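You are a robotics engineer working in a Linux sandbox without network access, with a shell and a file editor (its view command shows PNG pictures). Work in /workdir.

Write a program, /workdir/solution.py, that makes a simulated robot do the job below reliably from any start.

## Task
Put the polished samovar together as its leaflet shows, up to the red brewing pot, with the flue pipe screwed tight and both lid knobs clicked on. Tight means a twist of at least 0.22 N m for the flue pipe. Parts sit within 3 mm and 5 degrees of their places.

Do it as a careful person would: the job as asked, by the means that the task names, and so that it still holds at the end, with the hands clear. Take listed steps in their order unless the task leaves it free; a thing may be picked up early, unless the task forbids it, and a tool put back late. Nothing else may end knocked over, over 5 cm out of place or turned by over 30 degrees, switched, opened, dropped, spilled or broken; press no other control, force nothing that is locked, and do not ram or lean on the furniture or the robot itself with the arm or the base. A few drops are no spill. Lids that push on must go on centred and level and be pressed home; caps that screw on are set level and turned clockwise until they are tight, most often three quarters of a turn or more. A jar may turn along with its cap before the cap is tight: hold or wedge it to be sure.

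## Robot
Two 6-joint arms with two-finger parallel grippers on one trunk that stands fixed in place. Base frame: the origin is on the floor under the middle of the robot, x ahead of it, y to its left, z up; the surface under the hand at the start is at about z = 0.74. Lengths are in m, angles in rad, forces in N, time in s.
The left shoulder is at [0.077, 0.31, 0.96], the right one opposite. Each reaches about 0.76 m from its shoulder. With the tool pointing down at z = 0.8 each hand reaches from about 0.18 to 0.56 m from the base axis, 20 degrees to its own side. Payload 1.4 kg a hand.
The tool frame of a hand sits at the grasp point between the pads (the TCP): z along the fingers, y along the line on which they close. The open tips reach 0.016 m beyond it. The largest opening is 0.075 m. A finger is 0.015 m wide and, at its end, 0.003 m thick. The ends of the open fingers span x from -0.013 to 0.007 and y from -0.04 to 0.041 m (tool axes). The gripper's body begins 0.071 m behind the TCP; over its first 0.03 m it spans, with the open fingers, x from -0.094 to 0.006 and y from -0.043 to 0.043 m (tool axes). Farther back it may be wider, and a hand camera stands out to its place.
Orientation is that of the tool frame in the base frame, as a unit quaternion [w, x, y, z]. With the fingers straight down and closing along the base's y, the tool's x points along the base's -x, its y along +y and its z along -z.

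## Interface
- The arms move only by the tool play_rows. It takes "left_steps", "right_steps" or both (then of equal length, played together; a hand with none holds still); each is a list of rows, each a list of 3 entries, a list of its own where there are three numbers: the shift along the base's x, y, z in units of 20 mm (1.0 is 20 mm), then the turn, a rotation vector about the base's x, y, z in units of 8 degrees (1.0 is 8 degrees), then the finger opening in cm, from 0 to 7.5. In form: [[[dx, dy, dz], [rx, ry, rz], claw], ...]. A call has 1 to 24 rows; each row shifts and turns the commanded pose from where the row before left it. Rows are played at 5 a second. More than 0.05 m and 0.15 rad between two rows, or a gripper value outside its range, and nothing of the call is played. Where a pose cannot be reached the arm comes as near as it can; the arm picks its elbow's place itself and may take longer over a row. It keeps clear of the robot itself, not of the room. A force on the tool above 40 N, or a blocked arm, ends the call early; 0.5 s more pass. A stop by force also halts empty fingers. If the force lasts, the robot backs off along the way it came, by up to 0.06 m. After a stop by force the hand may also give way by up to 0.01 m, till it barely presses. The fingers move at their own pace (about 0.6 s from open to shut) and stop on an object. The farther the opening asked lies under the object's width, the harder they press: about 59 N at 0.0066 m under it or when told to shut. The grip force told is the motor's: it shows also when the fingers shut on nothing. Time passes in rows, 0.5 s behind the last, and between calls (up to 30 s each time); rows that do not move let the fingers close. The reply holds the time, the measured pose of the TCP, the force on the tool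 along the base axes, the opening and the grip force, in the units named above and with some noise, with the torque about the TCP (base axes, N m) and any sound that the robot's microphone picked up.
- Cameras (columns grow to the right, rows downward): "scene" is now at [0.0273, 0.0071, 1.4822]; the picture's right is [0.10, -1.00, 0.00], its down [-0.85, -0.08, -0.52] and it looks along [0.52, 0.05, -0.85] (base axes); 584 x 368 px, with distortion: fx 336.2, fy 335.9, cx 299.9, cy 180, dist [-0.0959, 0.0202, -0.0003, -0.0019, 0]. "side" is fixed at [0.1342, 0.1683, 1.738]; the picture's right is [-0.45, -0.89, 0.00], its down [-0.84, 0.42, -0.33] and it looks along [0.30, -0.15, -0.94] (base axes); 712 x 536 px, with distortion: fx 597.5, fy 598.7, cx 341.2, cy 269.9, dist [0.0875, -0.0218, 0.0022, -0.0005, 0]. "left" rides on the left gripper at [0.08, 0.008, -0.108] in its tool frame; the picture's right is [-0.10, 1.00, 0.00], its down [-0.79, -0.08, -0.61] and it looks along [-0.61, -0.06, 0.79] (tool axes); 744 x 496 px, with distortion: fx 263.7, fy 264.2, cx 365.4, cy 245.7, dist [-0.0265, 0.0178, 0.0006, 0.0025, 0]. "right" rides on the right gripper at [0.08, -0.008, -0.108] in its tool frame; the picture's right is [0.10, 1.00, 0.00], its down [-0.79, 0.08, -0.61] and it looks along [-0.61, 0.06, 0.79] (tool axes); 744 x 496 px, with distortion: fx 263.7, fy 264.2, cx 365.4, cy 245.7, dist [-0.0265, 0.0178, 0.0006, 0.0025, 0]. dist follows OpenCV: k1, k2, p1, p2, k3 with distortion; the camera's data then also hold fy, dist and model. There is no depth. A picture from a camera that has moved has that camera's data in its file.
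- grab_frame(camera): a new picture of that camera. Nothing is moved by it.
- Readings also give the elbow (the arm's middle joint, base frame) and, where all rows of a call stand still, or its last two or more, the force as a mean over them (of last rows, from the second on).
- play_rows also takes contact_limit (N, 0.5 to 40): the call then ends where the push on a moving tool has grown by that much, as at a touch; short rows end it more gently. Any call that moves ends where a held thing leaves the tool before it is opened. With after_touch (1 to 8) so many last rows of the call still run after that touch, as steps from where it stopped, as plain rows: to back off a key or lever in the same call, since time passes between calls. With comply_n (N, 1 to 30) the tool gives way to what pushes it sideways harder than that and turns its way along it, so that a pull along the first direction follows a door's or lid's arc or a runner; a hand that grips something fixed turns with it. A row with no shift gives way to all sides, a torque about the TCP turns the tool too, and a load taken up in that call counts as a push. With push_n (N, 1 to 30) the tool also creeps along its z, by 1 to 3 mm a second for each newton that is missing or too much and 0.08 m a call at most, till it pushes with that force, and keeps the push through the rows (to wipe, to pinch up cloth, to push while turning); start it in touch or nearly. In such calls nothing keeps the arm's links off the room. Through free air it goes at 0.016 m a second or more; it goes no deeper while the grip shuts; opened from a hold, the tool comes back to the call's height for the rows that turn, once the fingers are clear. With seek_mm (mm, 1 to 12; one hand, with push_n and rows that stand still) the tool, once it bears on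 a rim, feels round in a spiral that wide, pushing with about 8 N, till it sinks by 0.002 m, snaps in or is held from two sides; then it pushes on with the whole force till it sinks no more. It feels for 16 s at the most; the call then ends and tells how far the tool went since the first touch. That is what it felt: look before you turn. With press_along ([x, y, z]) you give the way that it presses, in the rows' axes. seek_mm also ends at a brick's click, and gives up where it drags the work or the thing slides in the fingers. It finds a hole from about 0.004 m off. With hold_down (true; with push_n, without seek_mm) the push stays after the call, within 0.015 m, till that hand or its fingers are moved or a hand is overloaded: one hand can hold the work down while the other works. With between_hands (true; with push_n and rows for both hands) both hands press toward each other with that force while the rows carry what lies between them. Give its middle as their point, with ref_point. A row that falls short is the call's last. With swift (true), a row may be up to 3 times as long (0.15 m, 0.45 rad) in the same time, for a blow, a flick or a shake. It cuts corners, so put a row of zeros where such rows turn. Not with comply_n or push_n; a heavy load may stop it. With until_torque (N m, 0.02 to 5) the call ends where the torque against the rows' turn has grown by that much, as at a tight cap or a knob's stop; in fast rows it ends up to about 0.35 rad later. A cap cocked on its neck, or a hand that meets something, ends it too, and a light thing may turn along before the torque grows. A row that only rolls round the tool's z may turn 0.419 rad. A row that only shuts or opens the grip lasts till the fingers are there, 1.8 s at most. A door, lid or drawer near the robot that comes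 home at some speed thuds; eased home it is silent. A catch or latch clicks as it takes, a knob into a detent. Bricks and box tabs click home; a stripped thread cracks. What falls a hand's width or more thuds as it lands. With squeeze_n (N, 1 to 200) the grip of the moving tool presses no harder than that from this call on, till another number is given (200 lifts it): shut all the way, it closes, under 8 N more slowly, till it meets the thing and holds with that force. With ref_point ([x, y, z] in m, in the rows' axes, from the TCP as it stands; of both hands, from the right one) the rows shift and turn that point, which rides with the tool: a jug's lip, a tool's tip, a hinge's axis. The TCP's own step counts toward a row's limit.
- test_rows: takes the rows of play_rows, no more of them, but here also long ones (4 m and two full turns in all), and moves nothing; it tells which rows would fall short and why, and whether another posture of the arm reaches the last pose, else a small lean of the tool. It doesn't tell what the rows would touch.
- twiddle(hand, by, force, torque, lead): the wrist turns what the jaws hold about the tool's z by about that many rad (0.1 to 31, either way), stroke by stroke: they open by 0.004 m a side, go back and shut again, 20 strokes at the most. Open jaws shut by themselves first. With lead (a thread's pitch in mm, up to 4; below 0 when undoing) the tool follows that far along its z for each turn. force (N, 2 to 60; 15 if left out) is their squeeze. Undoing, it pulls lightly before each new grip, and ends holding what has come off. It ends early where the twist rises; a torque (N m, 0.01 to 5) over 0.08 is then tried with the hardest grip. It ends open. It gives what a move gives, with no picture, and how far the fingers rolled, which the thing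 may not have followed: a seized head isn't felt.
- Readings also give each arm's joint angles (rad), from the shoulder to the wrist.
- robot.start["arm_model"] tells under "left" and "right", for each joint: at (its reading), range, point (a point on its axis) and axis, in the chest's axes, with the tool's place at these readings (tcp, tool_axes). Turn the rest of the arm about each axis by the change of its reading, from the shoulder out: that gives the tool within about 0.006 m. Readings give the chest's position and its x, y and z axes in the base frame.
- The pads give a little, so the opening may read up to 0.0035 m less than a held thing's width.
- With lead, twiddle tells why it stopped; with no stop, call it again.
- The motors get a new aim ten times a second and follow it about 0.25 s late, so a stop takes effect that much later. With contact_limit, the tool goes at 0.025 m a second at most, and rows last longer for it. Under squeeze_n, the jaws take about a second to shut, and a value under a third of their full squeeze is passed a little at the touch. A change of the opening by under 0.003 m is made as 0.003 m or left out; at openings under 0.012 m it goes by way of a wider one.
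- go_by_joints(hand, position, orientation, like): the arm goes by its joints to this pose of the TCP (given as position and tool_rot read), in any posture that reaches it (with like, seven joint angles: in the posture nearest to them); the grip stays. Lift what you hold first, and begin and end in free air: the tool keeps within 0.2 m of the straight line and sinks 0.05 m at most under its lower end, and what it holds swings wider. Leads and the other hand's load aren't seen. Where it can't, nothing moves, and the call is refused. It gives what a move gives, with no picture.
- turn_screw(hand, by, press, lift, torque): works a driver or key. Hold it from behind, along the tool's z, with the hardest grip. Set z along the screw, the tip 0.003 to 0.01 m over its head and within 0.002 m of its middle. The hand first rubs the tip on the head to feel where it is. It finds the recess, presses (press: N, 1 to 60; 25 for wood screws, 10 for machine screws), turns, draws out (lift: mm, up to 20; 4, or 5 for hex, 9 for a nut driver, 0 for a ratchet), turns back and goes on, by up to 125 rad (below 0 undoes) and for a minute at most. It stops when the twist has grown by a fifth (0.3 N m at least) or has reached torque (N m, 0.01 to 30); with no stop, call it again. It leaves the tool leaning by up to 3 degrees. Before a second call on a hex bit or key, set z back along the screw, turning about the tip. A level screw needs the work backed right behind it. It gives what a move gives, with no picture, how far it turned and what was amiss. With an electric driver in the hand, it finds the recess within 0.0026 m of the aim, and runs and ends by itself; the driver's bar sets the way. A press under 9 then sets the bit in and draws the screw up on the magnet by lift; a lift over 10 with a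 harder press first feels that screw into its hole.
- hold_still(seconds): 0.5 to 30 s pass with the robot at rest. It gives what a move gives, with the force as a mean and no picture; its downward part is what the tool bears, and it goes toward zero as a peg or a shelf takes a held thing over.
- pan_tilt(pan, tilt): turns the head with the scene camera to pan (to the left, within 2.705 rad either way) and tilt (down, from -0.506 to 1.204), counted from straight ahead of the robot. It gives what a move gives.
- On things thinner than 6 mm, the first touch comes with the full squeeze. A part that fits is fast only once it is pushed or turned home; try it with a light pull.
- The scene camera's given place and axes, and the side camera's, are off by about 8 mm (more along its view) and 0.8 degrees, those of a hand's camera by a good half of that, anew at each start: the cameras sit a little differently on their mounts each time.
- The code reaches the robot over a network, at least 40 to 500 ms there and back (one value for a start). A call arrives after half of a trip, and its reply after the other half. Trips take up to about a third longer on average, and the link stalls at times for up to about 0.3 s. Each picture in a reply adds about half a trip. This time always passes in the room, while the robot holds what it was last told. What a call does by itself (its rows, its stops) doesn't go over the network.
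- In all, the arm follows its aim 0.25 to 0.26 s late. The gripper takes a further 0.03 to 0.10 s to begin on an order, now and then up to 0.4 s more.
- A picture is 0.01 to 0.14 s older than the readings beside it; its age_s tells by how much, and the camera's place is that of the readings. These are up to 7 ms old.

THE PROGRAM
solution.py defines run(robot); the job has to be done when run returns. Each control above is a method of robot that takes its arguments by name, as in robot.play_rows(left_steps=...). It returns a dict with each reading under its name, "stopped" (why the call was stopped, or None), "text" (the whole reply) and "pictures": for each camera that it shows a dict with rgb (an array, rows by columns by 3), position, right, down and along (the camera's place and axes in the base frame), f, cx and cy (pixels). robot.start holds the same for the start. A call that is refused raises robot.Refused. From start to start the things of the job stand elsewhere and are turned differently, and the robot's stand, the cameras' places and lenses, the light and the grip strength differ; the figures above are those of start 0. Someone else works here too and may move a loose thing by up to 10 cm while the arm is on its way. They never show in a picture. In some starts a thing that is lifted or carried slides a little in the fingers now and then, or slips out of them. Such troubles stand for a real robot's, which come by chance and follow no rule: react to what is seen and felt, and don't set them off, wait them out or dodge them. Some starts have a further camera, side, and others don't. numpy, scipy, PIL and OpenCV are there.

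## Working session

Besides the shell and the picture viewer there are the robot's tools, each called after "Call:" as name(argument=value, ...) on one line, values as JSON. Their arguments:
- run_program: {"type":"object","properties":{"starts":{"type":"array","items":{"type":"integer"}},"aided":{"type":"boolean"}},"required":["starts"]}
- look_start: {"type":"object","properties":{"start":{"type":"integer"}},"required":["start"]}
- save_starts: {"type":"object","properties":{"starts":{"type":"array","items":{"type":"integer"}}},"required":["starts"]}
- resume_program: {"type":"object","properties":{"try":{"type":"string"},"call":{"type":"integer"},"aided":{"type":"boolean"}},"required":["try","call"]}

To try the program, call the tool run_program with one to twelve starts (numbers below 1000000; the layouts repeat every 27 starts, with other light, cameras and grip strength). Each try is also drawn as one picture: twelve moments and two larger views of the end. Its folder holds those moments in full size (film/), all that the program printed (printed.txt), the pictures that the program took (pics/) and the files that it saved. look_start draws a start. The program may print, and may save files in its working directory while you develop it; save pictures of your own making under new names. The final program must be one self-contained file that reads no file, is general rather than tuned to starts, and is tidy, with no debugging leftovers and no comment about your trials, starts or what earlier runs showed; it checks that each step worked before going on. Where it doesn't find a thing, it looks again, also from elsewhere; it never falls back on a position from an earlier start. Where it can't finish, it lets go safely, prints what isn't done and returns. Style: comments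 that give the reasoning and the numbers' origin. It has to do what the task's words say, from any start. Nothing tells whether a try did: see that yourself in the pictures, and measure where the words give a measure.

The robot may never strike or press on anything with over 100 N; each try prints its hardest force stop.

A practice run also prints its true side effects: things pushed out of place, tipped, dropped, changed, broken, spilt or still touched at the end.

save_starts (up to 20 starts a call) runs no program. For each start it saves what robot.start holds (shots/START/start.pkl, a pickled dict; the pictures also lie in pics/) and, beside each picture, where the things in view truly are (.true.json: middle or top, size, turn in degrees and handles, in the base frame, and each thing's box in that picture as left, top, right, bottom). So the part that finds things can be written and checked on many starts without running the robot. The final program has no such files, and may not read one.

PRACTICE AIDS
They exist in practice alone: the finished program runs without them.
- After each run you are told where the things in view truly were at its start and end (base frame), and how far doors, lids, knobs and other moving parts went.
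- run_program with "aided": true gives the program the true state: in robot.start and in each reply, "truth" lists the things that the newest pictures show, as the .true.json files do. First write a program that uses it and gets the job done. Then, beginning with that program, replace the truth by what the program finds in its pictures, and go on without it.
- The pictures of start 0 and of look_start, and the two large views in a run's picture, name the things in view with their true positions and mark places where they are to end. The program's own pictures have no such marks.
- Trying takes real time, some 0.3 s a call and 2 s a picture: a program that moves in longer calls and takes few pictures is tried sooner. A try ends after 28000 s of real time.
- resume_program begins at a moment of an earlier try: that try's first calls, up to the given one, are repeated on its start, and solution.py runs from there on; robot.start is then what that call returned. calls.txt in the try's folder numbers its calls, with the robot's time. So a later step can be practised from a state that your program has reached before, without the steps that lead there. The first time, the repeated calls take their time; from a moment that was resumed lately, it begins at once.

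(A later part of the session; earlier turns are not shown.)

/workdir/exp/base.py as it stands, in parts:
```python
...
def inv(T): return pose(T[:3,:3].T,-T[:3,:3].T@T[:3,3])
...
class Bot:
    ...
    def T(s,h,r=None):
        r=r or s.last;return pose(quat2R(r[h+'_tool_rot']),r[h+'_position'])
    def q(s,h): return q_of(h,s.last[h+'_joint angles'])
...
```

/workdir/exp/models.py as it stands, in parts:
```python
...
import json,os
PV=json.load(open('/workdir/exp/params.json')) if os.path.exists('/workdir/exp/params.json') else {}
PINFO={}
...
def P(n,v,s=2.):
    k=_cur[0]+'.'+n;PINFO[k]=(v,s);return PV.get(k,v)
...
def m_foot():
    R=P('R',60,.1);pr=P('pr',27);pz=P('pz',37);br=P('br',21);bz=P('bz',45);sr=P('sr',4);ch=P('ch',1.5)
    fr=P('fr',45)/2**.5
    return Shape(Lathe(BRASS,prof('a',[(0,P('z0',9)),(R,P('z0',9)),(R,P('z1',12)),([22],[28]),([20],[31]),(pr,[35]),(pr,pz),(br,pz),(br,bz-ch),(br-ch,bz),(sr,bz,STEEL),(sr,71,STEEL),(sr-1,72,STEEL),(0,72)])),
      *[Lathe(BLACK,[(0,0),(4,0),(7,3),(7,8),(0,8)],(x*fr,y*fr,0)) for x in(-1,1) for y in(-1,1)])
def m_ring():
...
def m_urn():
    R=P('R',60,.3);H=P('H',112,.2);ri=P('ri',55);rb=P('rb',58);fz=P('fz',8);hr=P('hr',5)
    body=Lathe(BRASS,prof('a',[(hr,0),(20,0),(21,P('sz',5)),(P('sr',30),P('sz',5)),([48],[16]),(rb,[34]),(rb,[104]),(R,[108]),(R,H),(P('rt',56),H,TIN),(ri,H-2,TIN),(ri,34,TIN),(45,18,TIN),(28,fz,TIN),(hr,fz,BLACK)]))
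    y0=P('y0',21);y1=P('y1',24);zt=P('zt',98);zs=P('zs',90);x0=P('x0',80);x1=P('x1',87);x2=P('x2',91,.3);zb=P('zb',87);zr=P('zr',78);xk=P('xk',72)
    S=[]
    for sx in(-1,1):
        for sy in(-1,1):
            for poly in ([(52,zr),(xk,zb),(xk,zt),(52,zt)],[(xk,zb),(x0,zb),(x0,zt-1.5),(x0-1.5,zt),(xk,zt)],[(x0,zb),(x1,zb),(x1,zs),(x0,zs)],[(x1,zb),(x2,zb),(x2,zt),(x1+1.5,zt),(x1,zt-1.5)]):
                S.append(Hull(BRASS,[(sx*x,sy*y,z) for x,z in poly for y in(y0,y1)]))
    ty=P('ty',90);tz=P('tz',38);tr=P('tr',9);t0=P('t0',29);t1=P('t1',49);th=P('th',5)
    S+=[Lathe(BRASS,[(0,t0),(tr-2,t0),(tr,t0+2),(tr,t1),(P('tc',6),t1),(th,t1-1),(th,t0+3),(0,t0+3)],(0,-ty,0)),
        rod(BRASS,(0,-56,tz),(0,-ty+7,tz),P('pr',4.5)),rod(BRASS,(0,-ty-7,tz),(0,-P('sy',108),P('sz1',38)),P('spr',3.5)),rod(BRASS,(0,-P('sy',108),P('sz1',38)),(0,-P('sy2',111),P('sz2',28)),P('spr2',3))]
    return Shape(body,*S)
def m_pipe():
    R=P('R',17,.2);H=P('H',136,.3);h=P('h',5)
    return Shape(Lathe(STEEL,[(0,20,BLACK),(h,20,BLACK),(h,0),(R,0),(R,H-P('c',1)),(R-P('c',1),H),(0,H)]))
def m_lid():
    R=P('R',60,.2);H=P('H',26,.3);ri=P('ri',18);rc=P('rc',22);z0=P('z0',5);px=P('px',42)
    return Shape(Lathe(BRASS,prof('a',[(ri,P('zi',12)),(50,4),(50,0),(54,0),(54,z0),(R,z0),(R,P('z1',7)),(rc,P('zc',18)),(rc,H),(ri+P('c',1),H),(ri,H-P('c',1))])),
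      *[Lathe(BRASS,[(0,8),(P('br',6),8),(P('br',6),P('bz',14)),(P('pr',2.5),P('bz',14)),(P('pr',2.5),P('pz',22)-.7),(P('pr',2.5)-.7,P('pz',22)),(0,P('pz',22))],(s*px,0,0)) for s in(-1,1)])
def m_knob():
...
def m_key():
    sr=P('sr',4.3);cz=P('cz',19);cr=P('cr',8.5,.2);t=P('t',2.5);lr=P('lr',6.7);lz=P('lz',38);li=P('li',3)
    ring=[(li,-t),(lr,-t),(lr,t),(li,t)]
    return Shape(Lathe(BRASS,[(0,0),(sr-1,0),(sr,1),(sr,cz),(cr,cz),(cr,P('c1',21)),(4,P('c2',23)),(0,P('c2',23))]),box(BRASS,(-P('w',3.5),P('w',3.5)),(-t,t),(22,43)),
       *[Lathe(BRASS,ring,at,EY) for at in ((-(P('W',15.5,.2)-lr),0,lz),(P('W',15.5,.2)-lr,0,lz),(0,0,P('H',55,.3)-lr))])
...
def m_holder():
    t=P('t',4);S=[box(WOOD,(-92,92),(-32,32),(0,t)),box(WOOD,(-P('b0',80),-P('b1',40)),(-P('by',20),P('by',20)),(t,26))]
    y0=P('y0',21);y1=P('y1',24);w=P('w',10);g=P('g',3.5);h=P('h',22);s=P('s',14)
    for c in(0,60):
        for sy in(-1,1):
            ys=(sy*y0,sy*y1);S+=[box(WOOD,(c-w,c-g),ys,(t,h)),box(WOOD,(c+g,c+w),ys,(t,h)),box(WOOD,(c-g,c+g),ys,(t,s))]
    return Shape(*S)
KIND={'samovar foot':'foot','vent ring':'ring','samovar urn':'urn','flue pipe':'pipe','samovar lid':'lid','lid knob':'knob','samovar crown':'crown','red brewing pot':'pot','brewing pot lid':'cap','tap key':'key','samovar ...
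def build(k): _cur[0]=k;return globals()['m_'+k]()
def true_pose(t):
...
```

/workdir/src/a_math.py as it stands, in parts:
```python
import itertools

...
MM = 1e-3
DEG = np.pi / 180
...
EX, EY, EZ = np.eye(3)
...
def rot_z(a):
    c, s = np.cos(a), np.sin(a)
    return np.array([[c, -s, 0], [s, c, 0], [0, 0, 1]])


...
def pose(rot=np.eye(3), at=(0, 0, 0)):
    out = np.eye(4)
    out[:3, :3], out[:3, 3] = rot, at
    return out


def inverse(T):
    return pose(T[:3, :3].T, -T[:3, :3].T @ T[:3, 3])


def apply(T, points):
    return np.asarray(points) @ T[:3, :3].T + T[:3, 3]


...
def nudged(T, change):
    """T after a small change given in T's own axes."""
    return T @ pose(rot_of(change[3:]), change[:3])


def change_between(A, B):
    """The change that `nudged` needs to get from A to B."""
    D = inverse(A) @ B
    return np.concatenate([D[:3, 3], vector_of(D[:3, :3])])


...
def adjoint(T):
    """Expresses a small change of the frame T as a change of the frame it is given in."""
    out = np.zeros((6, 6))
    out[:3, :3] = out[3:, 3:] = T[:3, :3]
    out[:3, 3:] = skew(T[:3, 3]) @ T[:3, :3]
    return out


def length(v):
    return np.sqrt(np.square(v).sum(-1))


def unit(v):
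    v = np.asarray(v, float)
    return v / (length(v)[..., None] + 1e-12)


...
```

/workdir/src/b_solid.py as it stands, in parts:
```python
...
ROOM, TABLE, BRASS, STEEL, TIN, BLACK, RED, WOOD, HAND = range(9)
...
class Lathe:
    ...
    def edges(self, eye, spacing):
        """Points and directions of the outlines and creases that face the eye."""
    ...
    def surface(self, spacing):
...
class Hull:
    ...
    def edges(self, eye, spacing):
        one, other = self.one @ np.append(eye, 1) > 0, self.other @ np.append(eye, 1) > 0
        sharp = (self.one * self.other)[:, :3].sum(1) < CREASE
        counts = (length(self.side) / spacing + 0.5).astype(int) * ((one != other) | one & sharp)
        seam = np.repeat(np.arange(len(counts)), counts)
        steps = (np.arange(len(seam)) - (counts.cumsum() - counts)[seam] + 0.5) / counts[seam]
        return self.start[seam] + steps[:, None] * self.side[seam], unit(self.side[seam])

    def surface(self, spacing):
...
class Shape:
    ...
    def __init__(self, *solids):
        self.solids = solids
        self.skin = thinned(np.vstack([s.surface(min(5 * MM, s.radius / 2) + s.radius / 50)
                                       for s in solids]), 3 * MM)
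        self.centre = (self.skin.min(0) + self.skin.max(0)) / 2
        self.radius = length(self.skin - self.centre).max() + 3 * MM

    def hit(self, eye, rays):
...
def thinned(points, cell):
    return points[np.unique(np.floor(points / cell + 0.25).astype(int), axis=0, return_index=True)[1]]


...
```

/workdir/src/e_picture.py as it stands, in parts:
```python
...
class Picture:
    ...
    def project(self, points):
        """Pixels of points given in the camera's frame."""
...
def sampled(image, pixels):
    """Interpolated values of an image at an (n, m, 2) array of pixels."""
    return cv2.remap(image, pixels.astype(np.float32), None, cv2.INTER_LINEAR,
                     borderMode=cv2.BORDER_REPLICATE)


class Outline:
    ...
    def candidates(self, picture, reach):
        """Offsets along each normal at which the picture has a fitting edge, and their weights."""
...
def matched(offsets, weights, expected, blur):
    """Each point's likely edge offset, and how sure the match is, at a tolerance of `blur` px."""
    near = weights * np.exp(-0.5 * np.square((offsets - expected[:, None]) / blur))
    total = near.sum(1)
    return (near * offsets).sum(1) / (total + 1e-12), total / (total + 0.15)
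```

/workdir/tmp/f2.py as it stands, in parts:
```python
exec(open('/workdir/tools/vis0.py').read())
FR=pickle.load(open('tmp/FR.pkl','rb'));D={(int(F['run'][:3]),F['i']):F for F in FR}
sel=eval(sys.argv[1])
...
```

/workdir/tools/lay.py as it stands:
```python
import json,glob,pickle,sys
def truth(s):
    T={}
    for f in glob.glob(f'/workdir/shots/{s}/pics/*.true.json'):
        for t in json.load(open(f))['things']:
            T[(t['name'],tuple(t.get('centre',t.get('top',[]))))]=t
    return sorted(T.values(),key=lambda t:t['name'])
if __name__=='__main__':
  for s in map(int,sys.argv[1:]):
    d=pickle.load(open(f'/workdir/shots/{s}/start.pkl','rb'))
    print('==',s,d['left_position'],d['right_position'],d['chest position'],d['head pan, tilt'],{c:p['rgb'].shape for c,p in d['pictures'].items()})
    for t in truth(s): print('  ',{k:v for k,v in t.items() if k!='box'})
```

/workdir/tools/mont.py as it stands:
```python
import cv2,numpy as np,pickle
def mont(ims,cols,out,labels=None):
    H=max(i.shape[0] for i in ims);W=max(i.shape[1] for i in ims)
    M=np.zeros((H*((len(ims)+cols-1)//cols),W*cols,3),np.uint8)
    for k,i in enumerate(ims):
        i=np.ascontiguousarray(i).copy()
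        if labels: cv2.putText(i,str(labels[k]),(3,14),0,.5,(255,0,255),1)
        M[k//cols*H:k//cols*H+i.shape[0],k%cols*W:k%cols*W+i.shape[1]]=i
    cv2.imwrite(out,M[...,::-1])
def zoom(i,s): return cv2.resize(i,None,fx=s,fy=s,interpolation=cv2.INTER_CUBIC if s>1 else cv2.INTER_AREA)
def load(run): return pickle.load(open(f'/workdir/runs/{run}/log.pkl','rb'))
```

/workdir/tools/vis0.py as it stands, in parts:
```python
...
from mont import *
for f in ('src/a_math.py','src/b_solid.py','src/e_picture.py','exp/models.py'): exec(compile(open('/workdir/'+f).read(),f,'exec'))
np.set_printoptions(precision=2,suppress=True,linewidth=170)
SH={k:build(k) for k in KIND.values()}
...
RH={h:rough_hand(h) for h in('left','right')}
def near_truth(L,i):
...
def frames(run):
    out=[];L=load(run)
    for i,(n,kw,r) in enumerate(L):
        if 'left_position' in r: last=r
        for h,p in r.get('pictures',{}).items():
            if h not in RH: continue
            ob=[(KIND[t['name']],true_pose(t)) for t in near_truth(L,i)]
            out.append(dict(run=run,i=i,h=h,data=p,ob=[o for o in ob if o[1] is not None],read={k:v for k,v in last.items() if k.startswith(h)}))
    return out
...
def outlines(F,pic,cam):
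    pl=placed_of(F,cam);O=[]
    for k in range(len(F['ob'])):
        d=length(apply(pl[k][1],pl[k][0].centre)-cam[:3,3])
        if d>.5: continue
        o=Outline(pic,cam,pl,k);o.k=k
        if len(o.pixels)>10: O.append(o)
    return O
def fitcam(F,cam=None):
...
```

View /workdir/tmp/a.png

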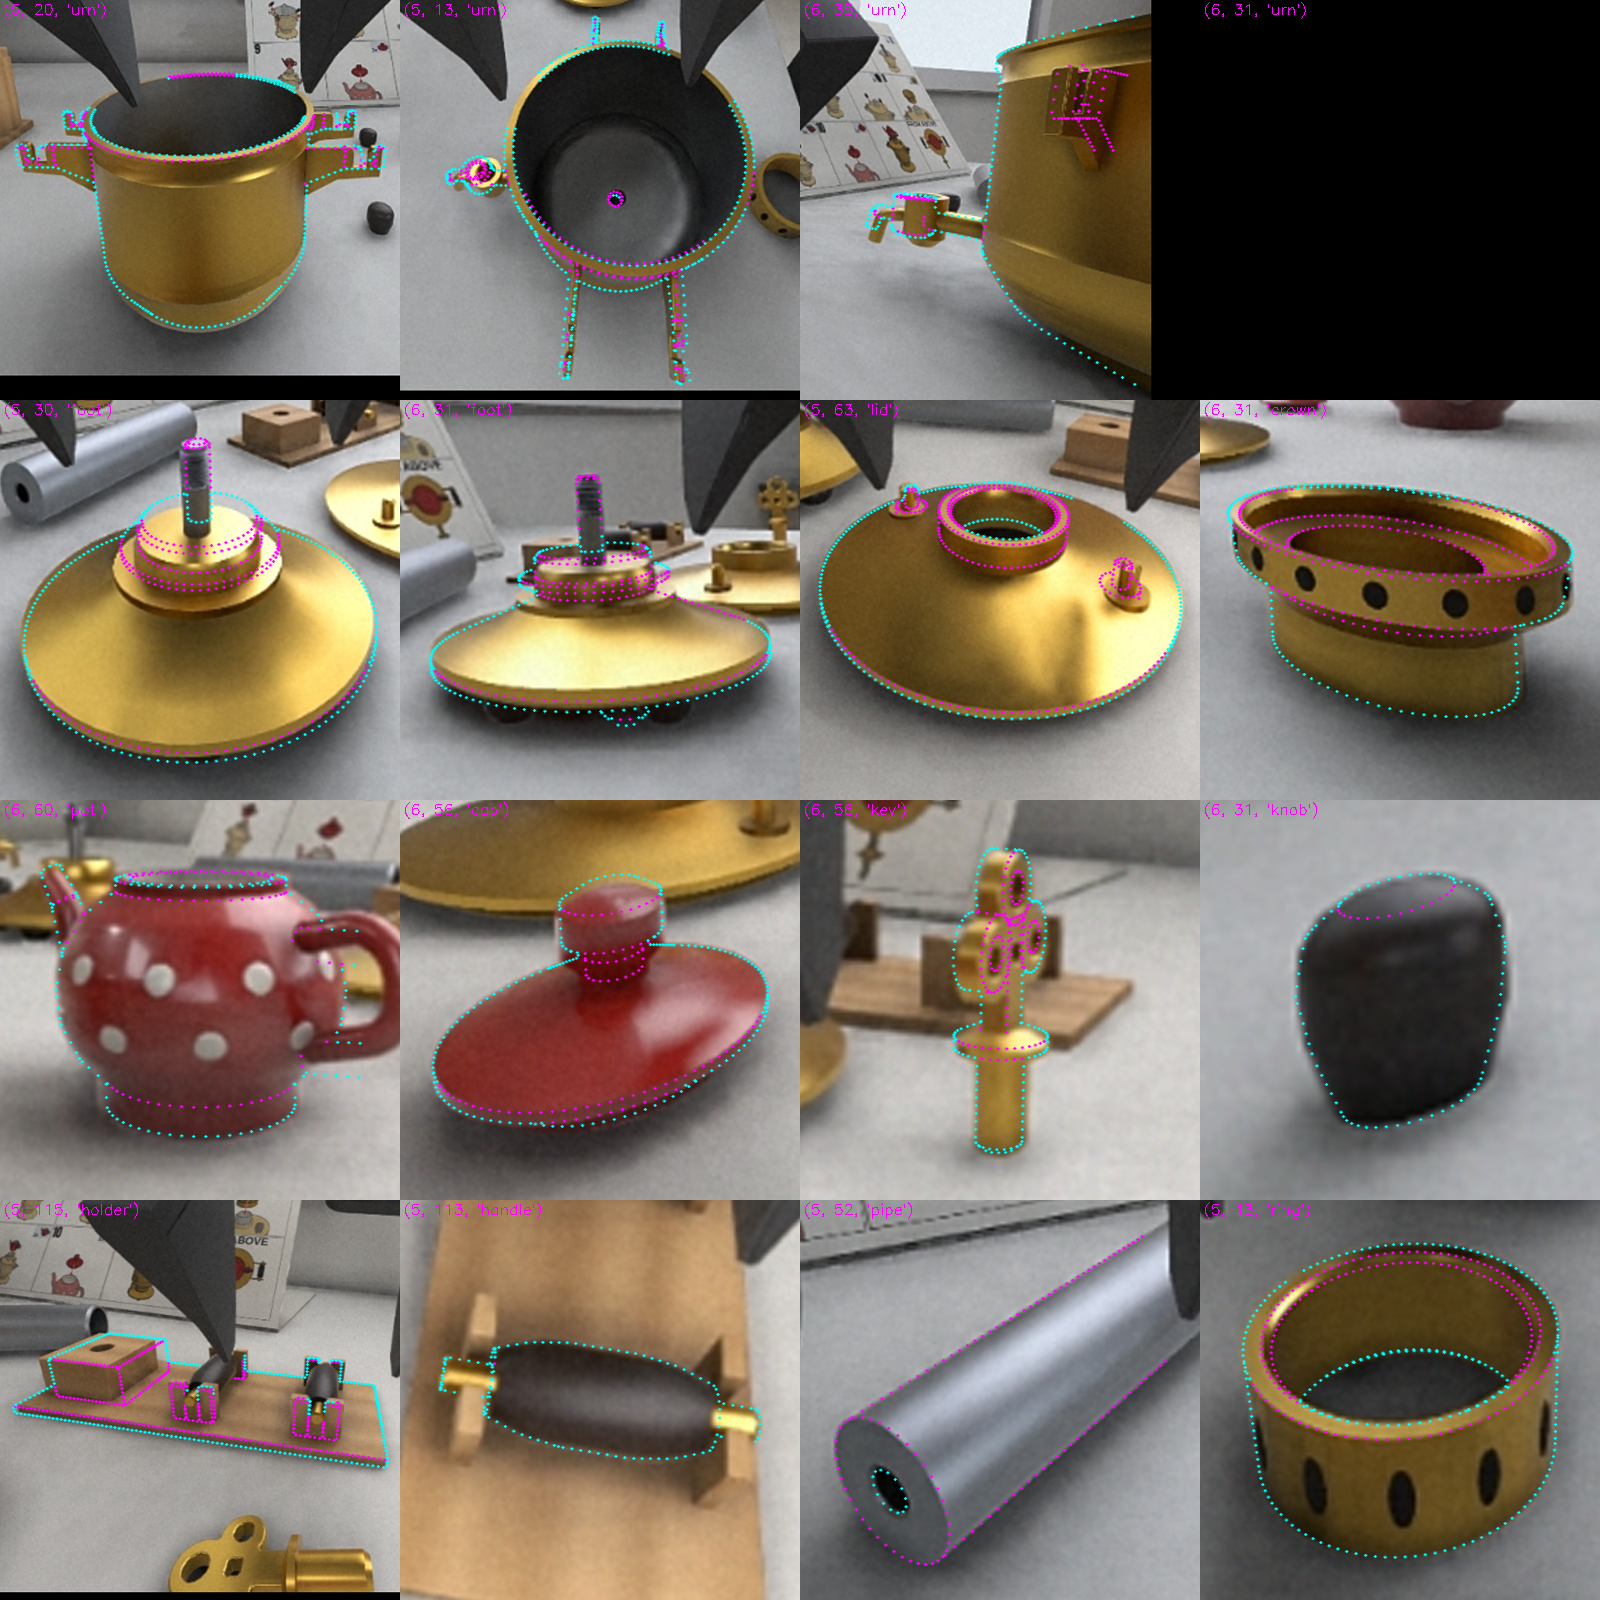

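```bash
cd /workdir; python - <<'E'
s=open('exp/models.py').read()
s=s.replace("pr=P('pr',27);pz=P('pz',37);br=P('br',21);bz=P('bz',45)","pr=P('pr',28.5);pz=P('pz',32);br=P('br',21.5);bz=P('bz',39.5)")
s=s.replace("P('z0',9)","P('z0',10)").replace("P('z1',12)),([22],[28]),([20],[31]),(pr,[35])","P('z1',13)),([24],[27]),(24,29),(pr,[30])")
s=s.replace("fr=P('fr',45)/2**.5","fr=P('fr',45)").replace("(x*fr,y*fr,0)) for x in(-1,1) for y in(-1,1)]","(x*fr,y*fr,0)) for x,y in((1,0),(0,1),(-1,0),(0,-1))]")
s=s.replace("[(0,0),(4,0),(7,3),(7,8),(0,8)]","[(0,0),(P('f0',4),0),(P('f1',7),3),(P('f1',7),10),(0,10)]")
s=s.replace("(R,H-P('c',1)),(R-P('c',1),H),(0,H)]","(R,H),(P('ri',14.5),H,BLACK),(P('ri',14.5),30,BLACK),(0,30)]").replace("h=P('h',5)\n","h=P('h',4.5)\n")
s=s.replace("P('bz',14)","P('bz',13)").replace("P('pz',22)","P('pz',21)").replace("P('zi',12)","P('zi',11)").replace("(ri,P('zi',11)),(50,4)","(ri,P('zi',11)),(50,4)").replace("[(0,8),(P('br',6),8)","[(0,9),(P('br',6),9)")
s=s.replace("tz=P('tz',38)","tz=P('tz',37)").replace("t0=P('t0',29)","t0=P('t0',26)").replace("ty=P('ty',90)","ty=P('ty',88)").replace("P('sz1',38)","P('sz1',37)").replace("P('sz2',28)","P('sz2',25)")
s=s.replace("lr=P('lr',6.7);lz=P('lz',38)","lr=P('lr',6.7);lz=P('lz',37)")
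s=s.replace("P('b0',80)","P('b0',82)").replace("P('b1',40)","P('b1',42)")
open('exp/models.py','w').write(s)
s=open('src/b_solid.py').read()
s=s.replace("""        self.skin = thinned(np.vstack([s.surface(min(5 * MM, s.radius / 2) + s.radius / 50)
                                       for s in solids]), 3 * MM)
        self.centre = (self.skin.min(0) + self.skin.max(0)) / 2
        self.radius = length(self.skin - self.centre).max() + 3 * MM
""","""        self.centre = max(solids, key=lambda s: s.radius).centre
        self.radius = max(length(s.centre - self.centre) + s.radius for s in solids)

    @functools.cached_property
    def skin(self):
        return thinned(np.vstack([s.surface(min(5 * MM, s.radius / 2) + s.radius / 50)
                                  for s in self.solids]), 3 * MM)
""")
open('src/b_solid.py','w').write(s)
s=open('src/a_math.py').read().replace("import itertools","import functools\nimport itertools");open('src/a_math.py','w').write(s)
E
cat > tmp/f1.py <<'E'
exec(open('/workdir/tools/vis0.py').read())
import lay
FR=frames('005_start0')+frames('006_start0')
for s in range(1,40):
    d=pickle.load(open(f'shots/{s}/start.pkl','rb'));d['truth']=lay.truth(s)
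    ob=[(KIND[t['name']],true_pose(t)) for t in near_truth([(0,0,d)],0)]
    for h in RH: FR.append(dict(run=str(100+s),i=int(h=='right'),h=h,data=d['pictures'][h],ob=[o for o in ob if o[1] is not None],read={k:v for k,v in d.items() if k.startswith(h)}))
for F in FR: F['cam'],F['q']=fitcam(F)
print(np.sort([F['q'] for F in FR]))
pickle.dump([F for F in FR if F['q']>.4],open('tmp/FR.pkl','wb'))
E
cat > tools/ba.py <<'E'
exec(open('/workdir/tools/vis0.py').read())
from scipy.spatial import cKDTree
FR=pickle.load(open('tmp/FR.pkl','rb'))
names=list(PINFO);ix={n:i for i,n in enumerate(names)};n0=len(names)
inst={}
for F in FR:
    F.setdefault('ob0',list(F['ob']))
    F['inst']=[inst.setdefault((k,T.round(4).tobytes()),[len(inst),T,T2,k]) for (k,T),(_,T2) in zip(F['ob0'],F['ob'])]
N=n0+6*len(inst)
for blur in eval(sys.argv[1]):
    SH.update({k:build(k) for k in SH});pert={}
    for n in names:
        v=PV.get(n,PINFO[n][0]);PV[n]=v+1e-3;pert.setdefault(n.split('.')[0],[]).append((ix[n],build(n.split('.')[0])));PV[n]=v
    H=np.zeros((N,N));g=np.zeros(N);back=[];stat={}
    for n in names: H[ix[n],ix[n]]+=1/PINFO[n][1]**2;g[ix[n]]+=(PINFO[n][0]-PV[n])/PINFO[n][1]**2
    for i,T0,T,k in inst.values():
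        A=np.kron(np.eye(2),T[:3,:3]);e=3 if k in('pot','holder','urn') else 1
        W=A.T@np.diag(1/np.array([.3e-3*e,.3e-3*e,.3e-3 if k in('handle','pipe') else 1e-5,1e-4,1e-4,.3*DEG])**2)@A;sl=slice(n0+6*i,n0+6*i+6)
        H[sl,sl]+=W;g[sl]+=W@change_between(T,T0)
    for F in FR:
        pic=Picture(F['data']);cam=F['cam'];Hcc=np.diag([1e4]*3+[400.]*3);gc=np.zeros(6);Hc=np.zeros((6,N))
        for o in outlines(F,pic,cam):
            k,T=F['ob'][o.k];sa=inverse(cam)@T;pixel=length(apply(sa,SH[k].centre))/pic.focal[0];eye=inverse(sa)[:3,3]
            Js=[]
            for j,sh in pert[k]:
                p,_=sh.edges(eye,o.spacing*pixel);d,nn=cKDTree(p).query(o.local)
                Js.append(((p[nn]-o.local)*o.jacobian[:,:3]).sum(1)/1e-3*(d<5e-5))
            i=F['inst'][o.k][0];cols=[j for j,_ in pert[k]]+list(range(n0+6*i,n0+6*i+6));J=np.hstack([np.array(Js).T,o.jacobian]);Jc=-o.jacobian@adjoint(inverse(sa))
            y,q=matched(*o.candidates(pic,2.5*blur+1),np.zeros(len(J)),blur);w=q*np.where(o.signed,1,.6)
            H[np.ix_(cols,cols)]+=J.T@(J*w[:,None]);g[cols]+=J.T@(w*y);Hcc+=Jc.T@(Jc*w[:,None]);gc+=Jc.T@(w*y);Hc[:,cols]+=Jc.T@(J*w[:,None])
            stat.setdefault(k,[]).append((q.mean(),np.sqrt((w*y*y).sum()/(w.sum()+1e-9))))
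        K=np.linalg.inv(Hcc);H-=Hc.T@K@Hc;g-=Hc.T@K@gc;back.append((K,gc,Hc))
    d=np.linalg.solve(H,g)
    for n in names: PV[n]+=float(np.clip(d[ix[n]],-1,1))
    for v in inst.values(): v[2]=nudged(v[2],d[n0+6*v[0]:][:6])
    for F,(K,gc,Hc) in zip(FR,back): F['cam']=nudged(F['cam'],K@(gc-Hc@d));F['K']=K;F['ob']=[(v[3],v[2]) for v in F['inst']]
    print(blur,{k:np.mean(v,0).round(2).tolist() for k,v in stat.items()},flush=True)
json.dump(PV,open('exp/params.json','w'));pickle.dump(FR,open('tmp/FR.pkl','wb'))
for k in SH: print(k,' '.join(f'{n.split(".")[1]}={PV[n]:.1f}' for n in names if n.startswith(k+'.')))
E
export OMP_NUM_THREADS=1 OPENBLAS_NUM_THREADS=1; time python tmp/f1.py 2>/dev/null; time python tools/ba.py "[2,2,1.5,1.5,1,1,.7]" | tail -13
```

```text
[0.   0.   0.   0.   0.   0.   0.   0.   0.   0.   0.   0.   0.   0.   0.   0.   0.   0.45 0.46 0.47 0.48 0.49 0.5  0.51 0.51 0.51 0.52 0.54 0.54 0.54 0.55 0.55 0.55
 0.56 0.56 0.56 0.56 0.57 0.58 0.58 0.58 0.58 0.58 0.58 0.58 0.59 0.59 0.59 0.59 0.59 0.59 0.59 0.6  0.6  0.6  0.6  0.6  0.6  0.61 0.61 0.61 0.61 0.61 0.61 0.61 0.62
 0.62 0.62 0.62 0.62 0.62 0.62 0.62 0.63 0.63 0.63 0.63 0.63 0.63 0.63 0.63 0.63 0.64 0.64 0.64 0.64 0.64 0.64 0.64 0.64 0.64 0.65 0.65 0.65 0.65 0.65 0.65 0.65 0.66
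 0.66 0.66 0.66 0.66 0.66 0.66 0.66 0.66 0.67 0.67 0.67 0.67 0.67 0.67 0.67 0.68 0.68 0.68 0.68 0.68 0.68 0.68 0.69 0.69 0.69 0.69 0.69 0.69 0.69 0.69 0.7  0.7  0.7
 0.7  0.7  0.7  0.7  0.71 0.71 0.71 0.71 0.71 0.71 0.72 0.73 0.73 0.73 0.73 0.74 0.75 0.77 0.78  nan]
0.7 {'foot': [0.7, 0.46], 'key': [0.65, 0.47], 'lid': [0.73, 0.4], 'crown': [0.73, 0.46], 'pot': [0.58, 0.49], 'cap': [0.69, 0.3], 'ring': [0.74, 0.36], 'urn': [0.59, 0.47], 'pipe': [0.66, 0.41], 'knob': [0.75, 0.38], 'handle': [0.61, 0.43], 'holder': [0.7, 0.38]}
foot R=60.0 pr=29.2 pz=29.1 br=20.8 bz=40.0 sr=4.7 ch=0.3 fr=46.3 z0=10.7 z1=14.4 a3r=21.7 a3z=27.2 a5z=30.0 f0=6.0 f1=8.0
ring R=26.9 H=24.1 r=23.2 c=1.1 c2=0.1
urn R=60.0 H=112.1 ri=56.3 rb=58.5 fz=9.2 hr=5.9 sz=5.2 sr=29.9 rt=56.4 a4r=50.7 a4z=14.5 a5z=38.8 a6z=99.0 a7z=109.5 y0=19.8 y1=22.1 zt=97.8 zs=87.1 x0=77.6 x1=84.6 x2=91.0 zb=81.5 zr=71.3 xk=75.9 ty=86.0 tz=34.3 tr=9.2 t0=22.0 t1=46.8 th=5.7 tc=6.1 pr=4.9 sy=106.5 sz1=32.2 spr=3.2 sy2=111.2 sz2=19.6 spr2=3.4
pipe R=16.9 H=135.7 h=5.0 ri=14.2
lid R=60.0 H=25.3 ri=18.9 rc=21.9 z0=6.1 px=43.6 zi=8.2 z1=7.9 zc=15.6 c=-0.4 br=2.6 bz=12.7 pr=2.0 pz=21.0
knob H=16.6 R=8.8 a1r=6.5 a2r=8.4 a2z=6.7 a3z=12.5 a4r=8.5 a4z=14.5 a5r=7.9
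crown H=28.3 R=29.6 ri=17.5 ro=22.8 fz=21.6 a2z=16.6 a3r=28.5 a3z=18.4 a5r=29.5 a6r=28.1
pot H=58.0 rn=21.9 ri=18.8 rf=25.4 R=34.8 Hn=57.1 a2z=9.2 a3r=28.2 a3z=10.7 a4r=33.7 a4z=24.6 a5z=30.4 a6r=31.0 a6z=44.1 a7r=29.5 a7z=47.5 a8z=56.8 s0r=-35.4 s0z=23.2 s1r=-45.6 s1z=30.8 s2r=-50.4 s2z=46.0 s3r=-57.8 s3z=53.1 sr0=6.6 sr1=5.4 sr2=4.0 sr3=3.4 h0r=30.4 h0z=45.6 h1r=50.5 h1z=48.4 h2r=55.6 h2z=39.9 h3r=55.5 h3z=31.7 h4r=50.4 h4z=25.1 h5r=34.0 h5z=20.6 hr=3.6
cap H=28.9 R=22.9 z0=7.7 kr=7.5 a4z=8.2 a5r=13.0 a5z=13.4 a6r=4.3 a6z=13.9 a7r=6.9 a7z=18.7 a8z=24.3 a9z=26.4 a10r=2.6
key sr=4.8 cz=19.4 cr=8.3 t=2.2 lr=7.2 lz=36.7 li=2.5 c1=20.2 c2=23.1 w=4.6 W=15.8 H=54.4
handle L=26.7 pr=2.7 b=18.2 re=5.5 R=8.2 m=7.7 r2=7.8 m2=13.0
holder t=4.4 b0=87.5 b1=48.1 by=19.8 y0=19.6 y1=23.2 w=11.9 g=3.7 h=23.3 s=13.6
real	0m52.856s
user	0m49.399s
sys	0m1.788s

real	4m14.420s
user	4m7.776s
sys	0m5.108s
```

```bash
cd /workdir; cat > src/c_arm.py <<'E'
# ----------------------------------------------------------------------------
# The arms' geometry (from robot.start["arm_model"], with all joints at zero)
# ----------------------------------------------------------------------------

SIDES = {"left": 1, "right": -1}
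UPPER_ARM, FOREARM, WRIST = 0.264, np.array([-0.06, 0, 0.245]), 0.074
TOOL = np.array([0.044, 0, 0.1663])  # from where the last two axes cross to the TCP
LINKS = [0.02 * EX, UPPER_ARM * EZ, FOREARM, WRIST * EZ, 0 * EZ, TOOL]
JOINTS = [(rot_z, 2), (rot_y, 1), (rot_y, 1), (rot_y, 1), (rot_x, 0), (rot_z, 2)]
# The first joint is kept to the front, and the elbow short of straight (0.24), where it would flip.
JOINT_LOW = np.array([-1.75, -1.536, 0.50, -1.536, -1.536, -2.059])
JOINT_HIGH = np.array([1.75, 2.059, 2.75, 1.536, 1.536, 2.059])
DOWN = np.diag([-1.0, 1.0, -1.0])


def shoulder(side):
    return np.array([0.06, 0.3 * SIDES[side], 0.96])


def joints_read(side, reply):
    """The six moving joints, with the same signs for both arms."""
    j, s = reply[side + "_joint angles"], -SIDES[side]
    return np.array([s * j[0], j[1], j[3], j[4], s * (j[5] - np.pi / 2), s * j[6]])


def chain(side, q):
    """The frames behind the six joints, then the tool's."""
    rot, at, frames = np.eye(3), shoulder(side), []
    for (turn, _), angle, link in zip(JOINTS, q, LINKS):
        rot = rot @ turn(angle)
        frames.append(pose(rot, at))
        at = at + rot @ link
    return frames + [pose(rot, at)]


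def forward(side, q):
    return chain(side, q)[-1]


def jacobian(frames):
    """Change of the tool, in its own axes, for each rad of each joint."""
    axes = np.array([T[:3, k] for T, (_, k) in zip(frames, JOINTS)])
    levers = frames[-1][:3, 3] - np.array(frames)[:-1, :3, 3]
    rot = frames[-1][:3, :3]
    return np.hstack([np.cross(axes, levers) @ rot, axes @ rot]).T


def joints_for(side, T):
    """The elbow-up posture that puts the tool at T; out of range where there is none."""
    x, y, z = T[:3, 3] - T[:3, :3] @ TOOL - shoulder(side)
    heading = np.arctan2(y, x)
    rot = rot_z(-heading) @ T[:3, :3]
    pitch = (np.arctan2(rot[0, 2], rot[2, 2]) + 1) % (2 * np.pi) - 1
    out, up = np.hypot(x, y) - 0.02 - WRIST * np.sin(pitch), z - WRIST * np.cos(pitch)
    fore = np.hypot(FOREARM[0], FOREARM[2])
    cos = (out * out + up * up - UPPER_ARM ** 2 - fore ** 2) / (2 * UPPER_ARM * fore)
    bend = np.arccos(max(cos, -1)) if cos < 1 else 1 - cos
    lift = np.arctan2(out, up) - np.arctan2(fore * np.sin(bend), UPPER_ARM + fore * np.cos(bend))
    elbow = bend - np.arctan2(FOREARM[0], FOREARM[2])
    return np.array([heading, lift, elbow, pitch - lift - elbow,
                     np.arctan2(-rot[1, 2], np.hypot(rot[1, 0], rot[1, 1])),
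                     np.arctan2(rot[1, 0], rot[1, 1])])


def slack(q):
    """How far the nearest joint is from the end of its range."""
    return min((q - JOINT_LOW).min(), (JOINT_HIGH - q).min())


E
cat > tmp/reg.py <<'E'
exec(open('/workdir/tools/vis0.py').read());exec(open('src/c_arm.py').read())
from scipy.optimize import least_squares
FR=pickle.load(open('tmp/FR.pkl','rb'))
def rd(F):
    h=F['h'];q=F['read'][h+'_tool_rot'];return pose(Rotation.from_quat(q[1:]+q[:1]).as_matrix(),F['read'][h+'_position'])
def grav(fr):
    pts=[(fr[1][:3,3]+fr[2][:3,3])/2,(fr[2][:3,3]+fr[3][:3,3])/2,fr[4][:3,3],apply(fr[6],[-.044,0,-.11])];m=[1.2,1,.8,.9];first=[1,2,3,5]
    return np.array([sum(mm*9.81*np.cross(p-fr[j][:3,3],-EZ)@fr[j][:3,JOINTS[j][1]] for p,mm,f in zip(pts,m,first) if f>=j) for j in range(6)])
for h in SIDES:
    S=[F for F in FR if F['h']==h and F['run'][0]=='0']
    print(h,'fk vs read',np.array([change_between(forward(h,joints_read(h,F['read'])),rd(F)) for F in S]).std(0)*1e3,'cam in tool',np.array([change_between(inverse(RH[h][1]),inverse(rd(F))@Picture(F['data']).told) for F in S]).mean(0)*1e3)
    Q=[joints_for(h,Picture(F['data']).told@RH[h][1]) for F in S];G=[grav(chain(h,q)) for q in Q]
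    W=[np.linalg.cholesky(np.linalg.inv(F['K']*4+np.diag([.2e-3]*3+[.05*DEG]*3)**2)).T for F in S]
    for use in('om','omg','omb','omgb','omgbs'):
        sig=np.r_[[.1]*6,[.005]*3,[.01]*3,[.02 if 'g' in use else 1e-9]*6,np.array([.05]*3+[.1]*3)*(1 if 'b' in use else 1e-8),[.03 if 's' in use else 1e-9]*6]
        def res(x,raw=False):
            p=x*sig;B=pose(at=shoulder(h));B=nudged(B,p[18:24])@inverse(B)
            e=[change_between(F['cam'],nudged(B@forward(h,q+p[:6]+p[12:18]*g+p[24:]*(q-np.mean(Q,0)))@inverse(RH[h][1]),p[6:12])) for F,q,g in zip(S,Q,G)]
            if raw: return np.array([adjoint(inverse(RH[h][1]))@v for v in e])
            return np.r_[np.concatenate([w@v for w,v in zip(W,e)]),x]
        r=least_squares(res,np.zeros(30),loss='soft_l1',max_nfev=25);p=r.x*sig;e=res(r.x,True)
        print(use,round(r.cost),'mad',np.median(np.abs(e),0)*1.48*np.r_[[1e3]*3,[1/DEG]*3],'\n   off',p[:6]/DEG,'mount',p[6:9]*1e3,p[9:12]/DEG,'\n   g',p[12:18]/DEG,'base',p[18:21]*1e3,p[21:24]/DEG,'sc',p[24:]*100)
E
python tmp/reg.py
```

```text
left fk vs read [0.27 0.32 0.32 1.16 1.16 0.71] cam in tool [ 0.25 -0.19  0.08  0.17  1.36 -1.59]
om 514 mad [1.54 2.18 1.38 0.26 0.38 0.22] 
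   off [ 0.45  0.83 -1.22  1.47  0.44 -2.65] mount [-4.7  -0.57 -6.65] [ 0.03 -0.08  0.03] 
   g [ 0. -0.  0. -0. -0. -0.] base [ 0. -0.  0.] [ 0.  0. -0.] sc [-0. -0.  0. -0.  0.  0.]
omg 468 mad [1.43 1.9  1.15 0.22 0.3  0.21] 
   off [ 0.46  1.53 -2.35  1.29  0.38 -2.66] mount [-4.82 -0.04 -7.3 ] [ 0.08 -0.12 -0.  ] 
   g [ 0.   -0.06  0.22 -0.03 -2.25 -0.  ] base [-0. -0.  0.] [-0.  0.  0.] sc [-0.  0.  0.  0. -0. -0.]
omb 236 mad [0.86 0.97 0.58 0.14 0.18 0.19] 
   off [ 0.06  1.13 -0.18  1.21  0.68 -2.96] mount [-4.13 -0.02 -7.71] [-0.05  0.07  0.14] 
   g [ 0.  0.  0. -0.  0. -0.] base [ 4.63  1.75 -1.99] [-0.05 -1.05  0.06] sc [ 0. -0.  0.  0.  0.  0.]
omgb 209 mad [0.62 0.73 0.53 0.15 0.19 0.19] 
   off [ 0.06  0.66 -0.56  1.15  0.65 -2.94] mount [-4.1  -1.26 -6.14] [-0.08  0.05  0.12] 
   g [-0.    0.02  0.12  0.18 -0.73  0.  ] base [ 5.19  1.5  -0.49] [-0.04 -0.98  0.06] sc [ 0.  0.  0.  0. -0.  0.]
omgbs 179 mad [0.48 0.71 0.31 0.18 0.23 0.18] 
   off [ 0.04  0.57 -1.78  1.73  0.66 -2.96] mount [-3.98 -0.86 -6.59] [-0.04  0.    0.08] 
   g [ 0.    0.03  0.28 -0.65  0.03 -0.  ] base [ 4.54  1.74 -2.75] [-0.03 -1.06  0.04] sc [-0.15 -0.21  0.04 -1.41  0.84 -0.22]
right fk vs read [0.19 0.31 0.25 1.27 0.83 1.14] cam in tool [ 0.11 -0.72  0.25 -0.13 -0.3   0.19]
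om 1212 mad [5.4  4.32 3.85 0.38 0.26 0.25] 
   off [-1.04  3.25 -4.72  5.86 -0.55 -0.35] mount [ 4.55  1.2  10.66] [-0.35  0.38  0.12] 
   g [ 0. -0. -0. -0. -0. -0.] base [-0. -0.  0.] [-0.  0.  0.] sc [-0. -0.  0.  0.  0. -0.]
omg 1103 mad [3.91 3.86 2.46 0.55 0.52 0.23] 
   off [-1.17  4.39 -4.56  5.73 -0.62 -0.49] mount [ 5.01  1.85 11.77] [-0.6   0.28  0.06] 
   g [ 0.   -0.12 -0.06  0.73 -4.86 -0.  ] base [-0.  0.  0.] [-0.  0.  0.] sc [ 0.  0.  0. -0.  0. -0.]
omb 300 mad [0.73 0.57 0.96 0.28 0.24 0.21] 
   off [-0.15  1.16 -0.66  5.03 -0.83  0.25] mount [5.14 3.68 8.94] [-0.64  0.22  0.03] 
   g [-0. -0. -0. -0. -0.  0.] base [18.27 -0.68 -5.36] [ 0.11 -0.77 -0.14] sc [-0.  0.  0. -0. -0.  0.]
omgb 264 mad [0.82 0.54 1.05 0.21 0.15 0.17] 
   off [-0.15  0.24 -0.83  5.02 -0.79  0.21] mount [ 5.    2.77 10.62] [-0.72  0.24  0.04] 
   g [ 0.    0.04  0.1   0.36  1.61 -0.  ] base [19.03 -0.27 -5.19] [ 0.11 -0.69 -0.15] sc [ 0.  0. -0. -0.  0. -0.]
omgbs 240 mad [0.72 0.48 0.9  0.13 0.21 0.17] 
   off [-0.17  0.74 -0.92  5.14 -0.82  0.23] mount [ 4.89  2.93 10.41] [-0.7   0.21  0.03] 
   g [-0.   -0.03  0.11  0.2  -0.16  0.  ] base [18.63 -0.1  -6.18] [ 0.07 -0.68 -0.17] sc [-0.14  0.51 -0.39 -0.54 -0.9  -0.24]
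```

```bash
cd /workdir
cat > tmp/g1.py <<'E'
exec(open('/workdir/tools/vis0.py').read());exec(open('src/c_arm.py').read())
L=load('006_start0')
cal={'left':([0.06,0.66,-0.2,1.15,0.65,-2.94],[-4.1,-1.26,-6.14,-.08,.05,.12],[5.19,1.5,-.49,-.04,-.98,.06]),'right':([-0.15,1.16,-0.66,5.03,-0.83,0.25],[5.14,3.68,8.94,-.64,.22,.03],[18.27,-.68,-5.36,.11,-.77,-.14])}
U=np.r_[[1e-3]*3,[DEG]*3]
def tl(h,r):
    o,m,b=cal[h];B=pose(at=shoulder(h));T=nudged(B,b*U)@inverse(B)@forward(h,joints_read(h,r)+np.array(o)*DEG);return T,nudged(T@inverse(RH[h][1]),m*U)
def plane(pic,rel,o,a,b,ra,rb,s):
    A,B=np.meshgrid(np.arange(ra[0],ra[1],1/s),np.arange(rb[0],rb[1],1/s));P=(np.array(o)+A[...,None]*a+B[...,None]*b)*1e-3
    im=(255*(np.clip(sampled(pic.rgb,pic.project(apply(rel,P))),0,255)/255)**.6).astype(np.uint8)
    for u in range(ra[0],ra[1],20):
        for v in range(rb[0],rb[1],20): cv2.circle(im,(int((u-ra[0])*s),int((v-rb[0])*s)),2 if u and v else 3,(255,0,0) if u and v else (0,0,255),-1)
    return im
out=[]
for i,o,a,ra in((5,[0,-37.5,0],EX,(-160,120)),(13,[5,0,0],EY,(-140,140)),(25,[-44,0,0],unit([.42,.9,0]),(-140,140))):
    T,_=tl('left',L[i-1][2]);_,c=tl('right',L[i-1][2]);print(apply(inverse(T),c[:3,3]))
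    out.append(plane(Picture(L[i][2]['pictures']['right']),inverse(c)@T,o,a,EZ,ra,(-260,40),2.8))
mont(out[:2],2,'tmp/a.png')
mont([zoom((255*(L[i][2]['pictures']['left']['rgb'][180:,180:610]/255)**.6).astype(np.uint8),1.9) for i in(43,18)],2,'tmp/b.png')
T,c=tl('left',L[42][2]);rel=inverse(T)@c;pickle.dump((rel,L[43][2]['pictures']['left']),open('tmp/own.pkl','wb'))
E
python tmp/g1.py
```

```text
[-0.08 -0.26 -0.06]
[ 0.26 -0.08 -0.06]
[-0.21  0.18 -0.07]
```

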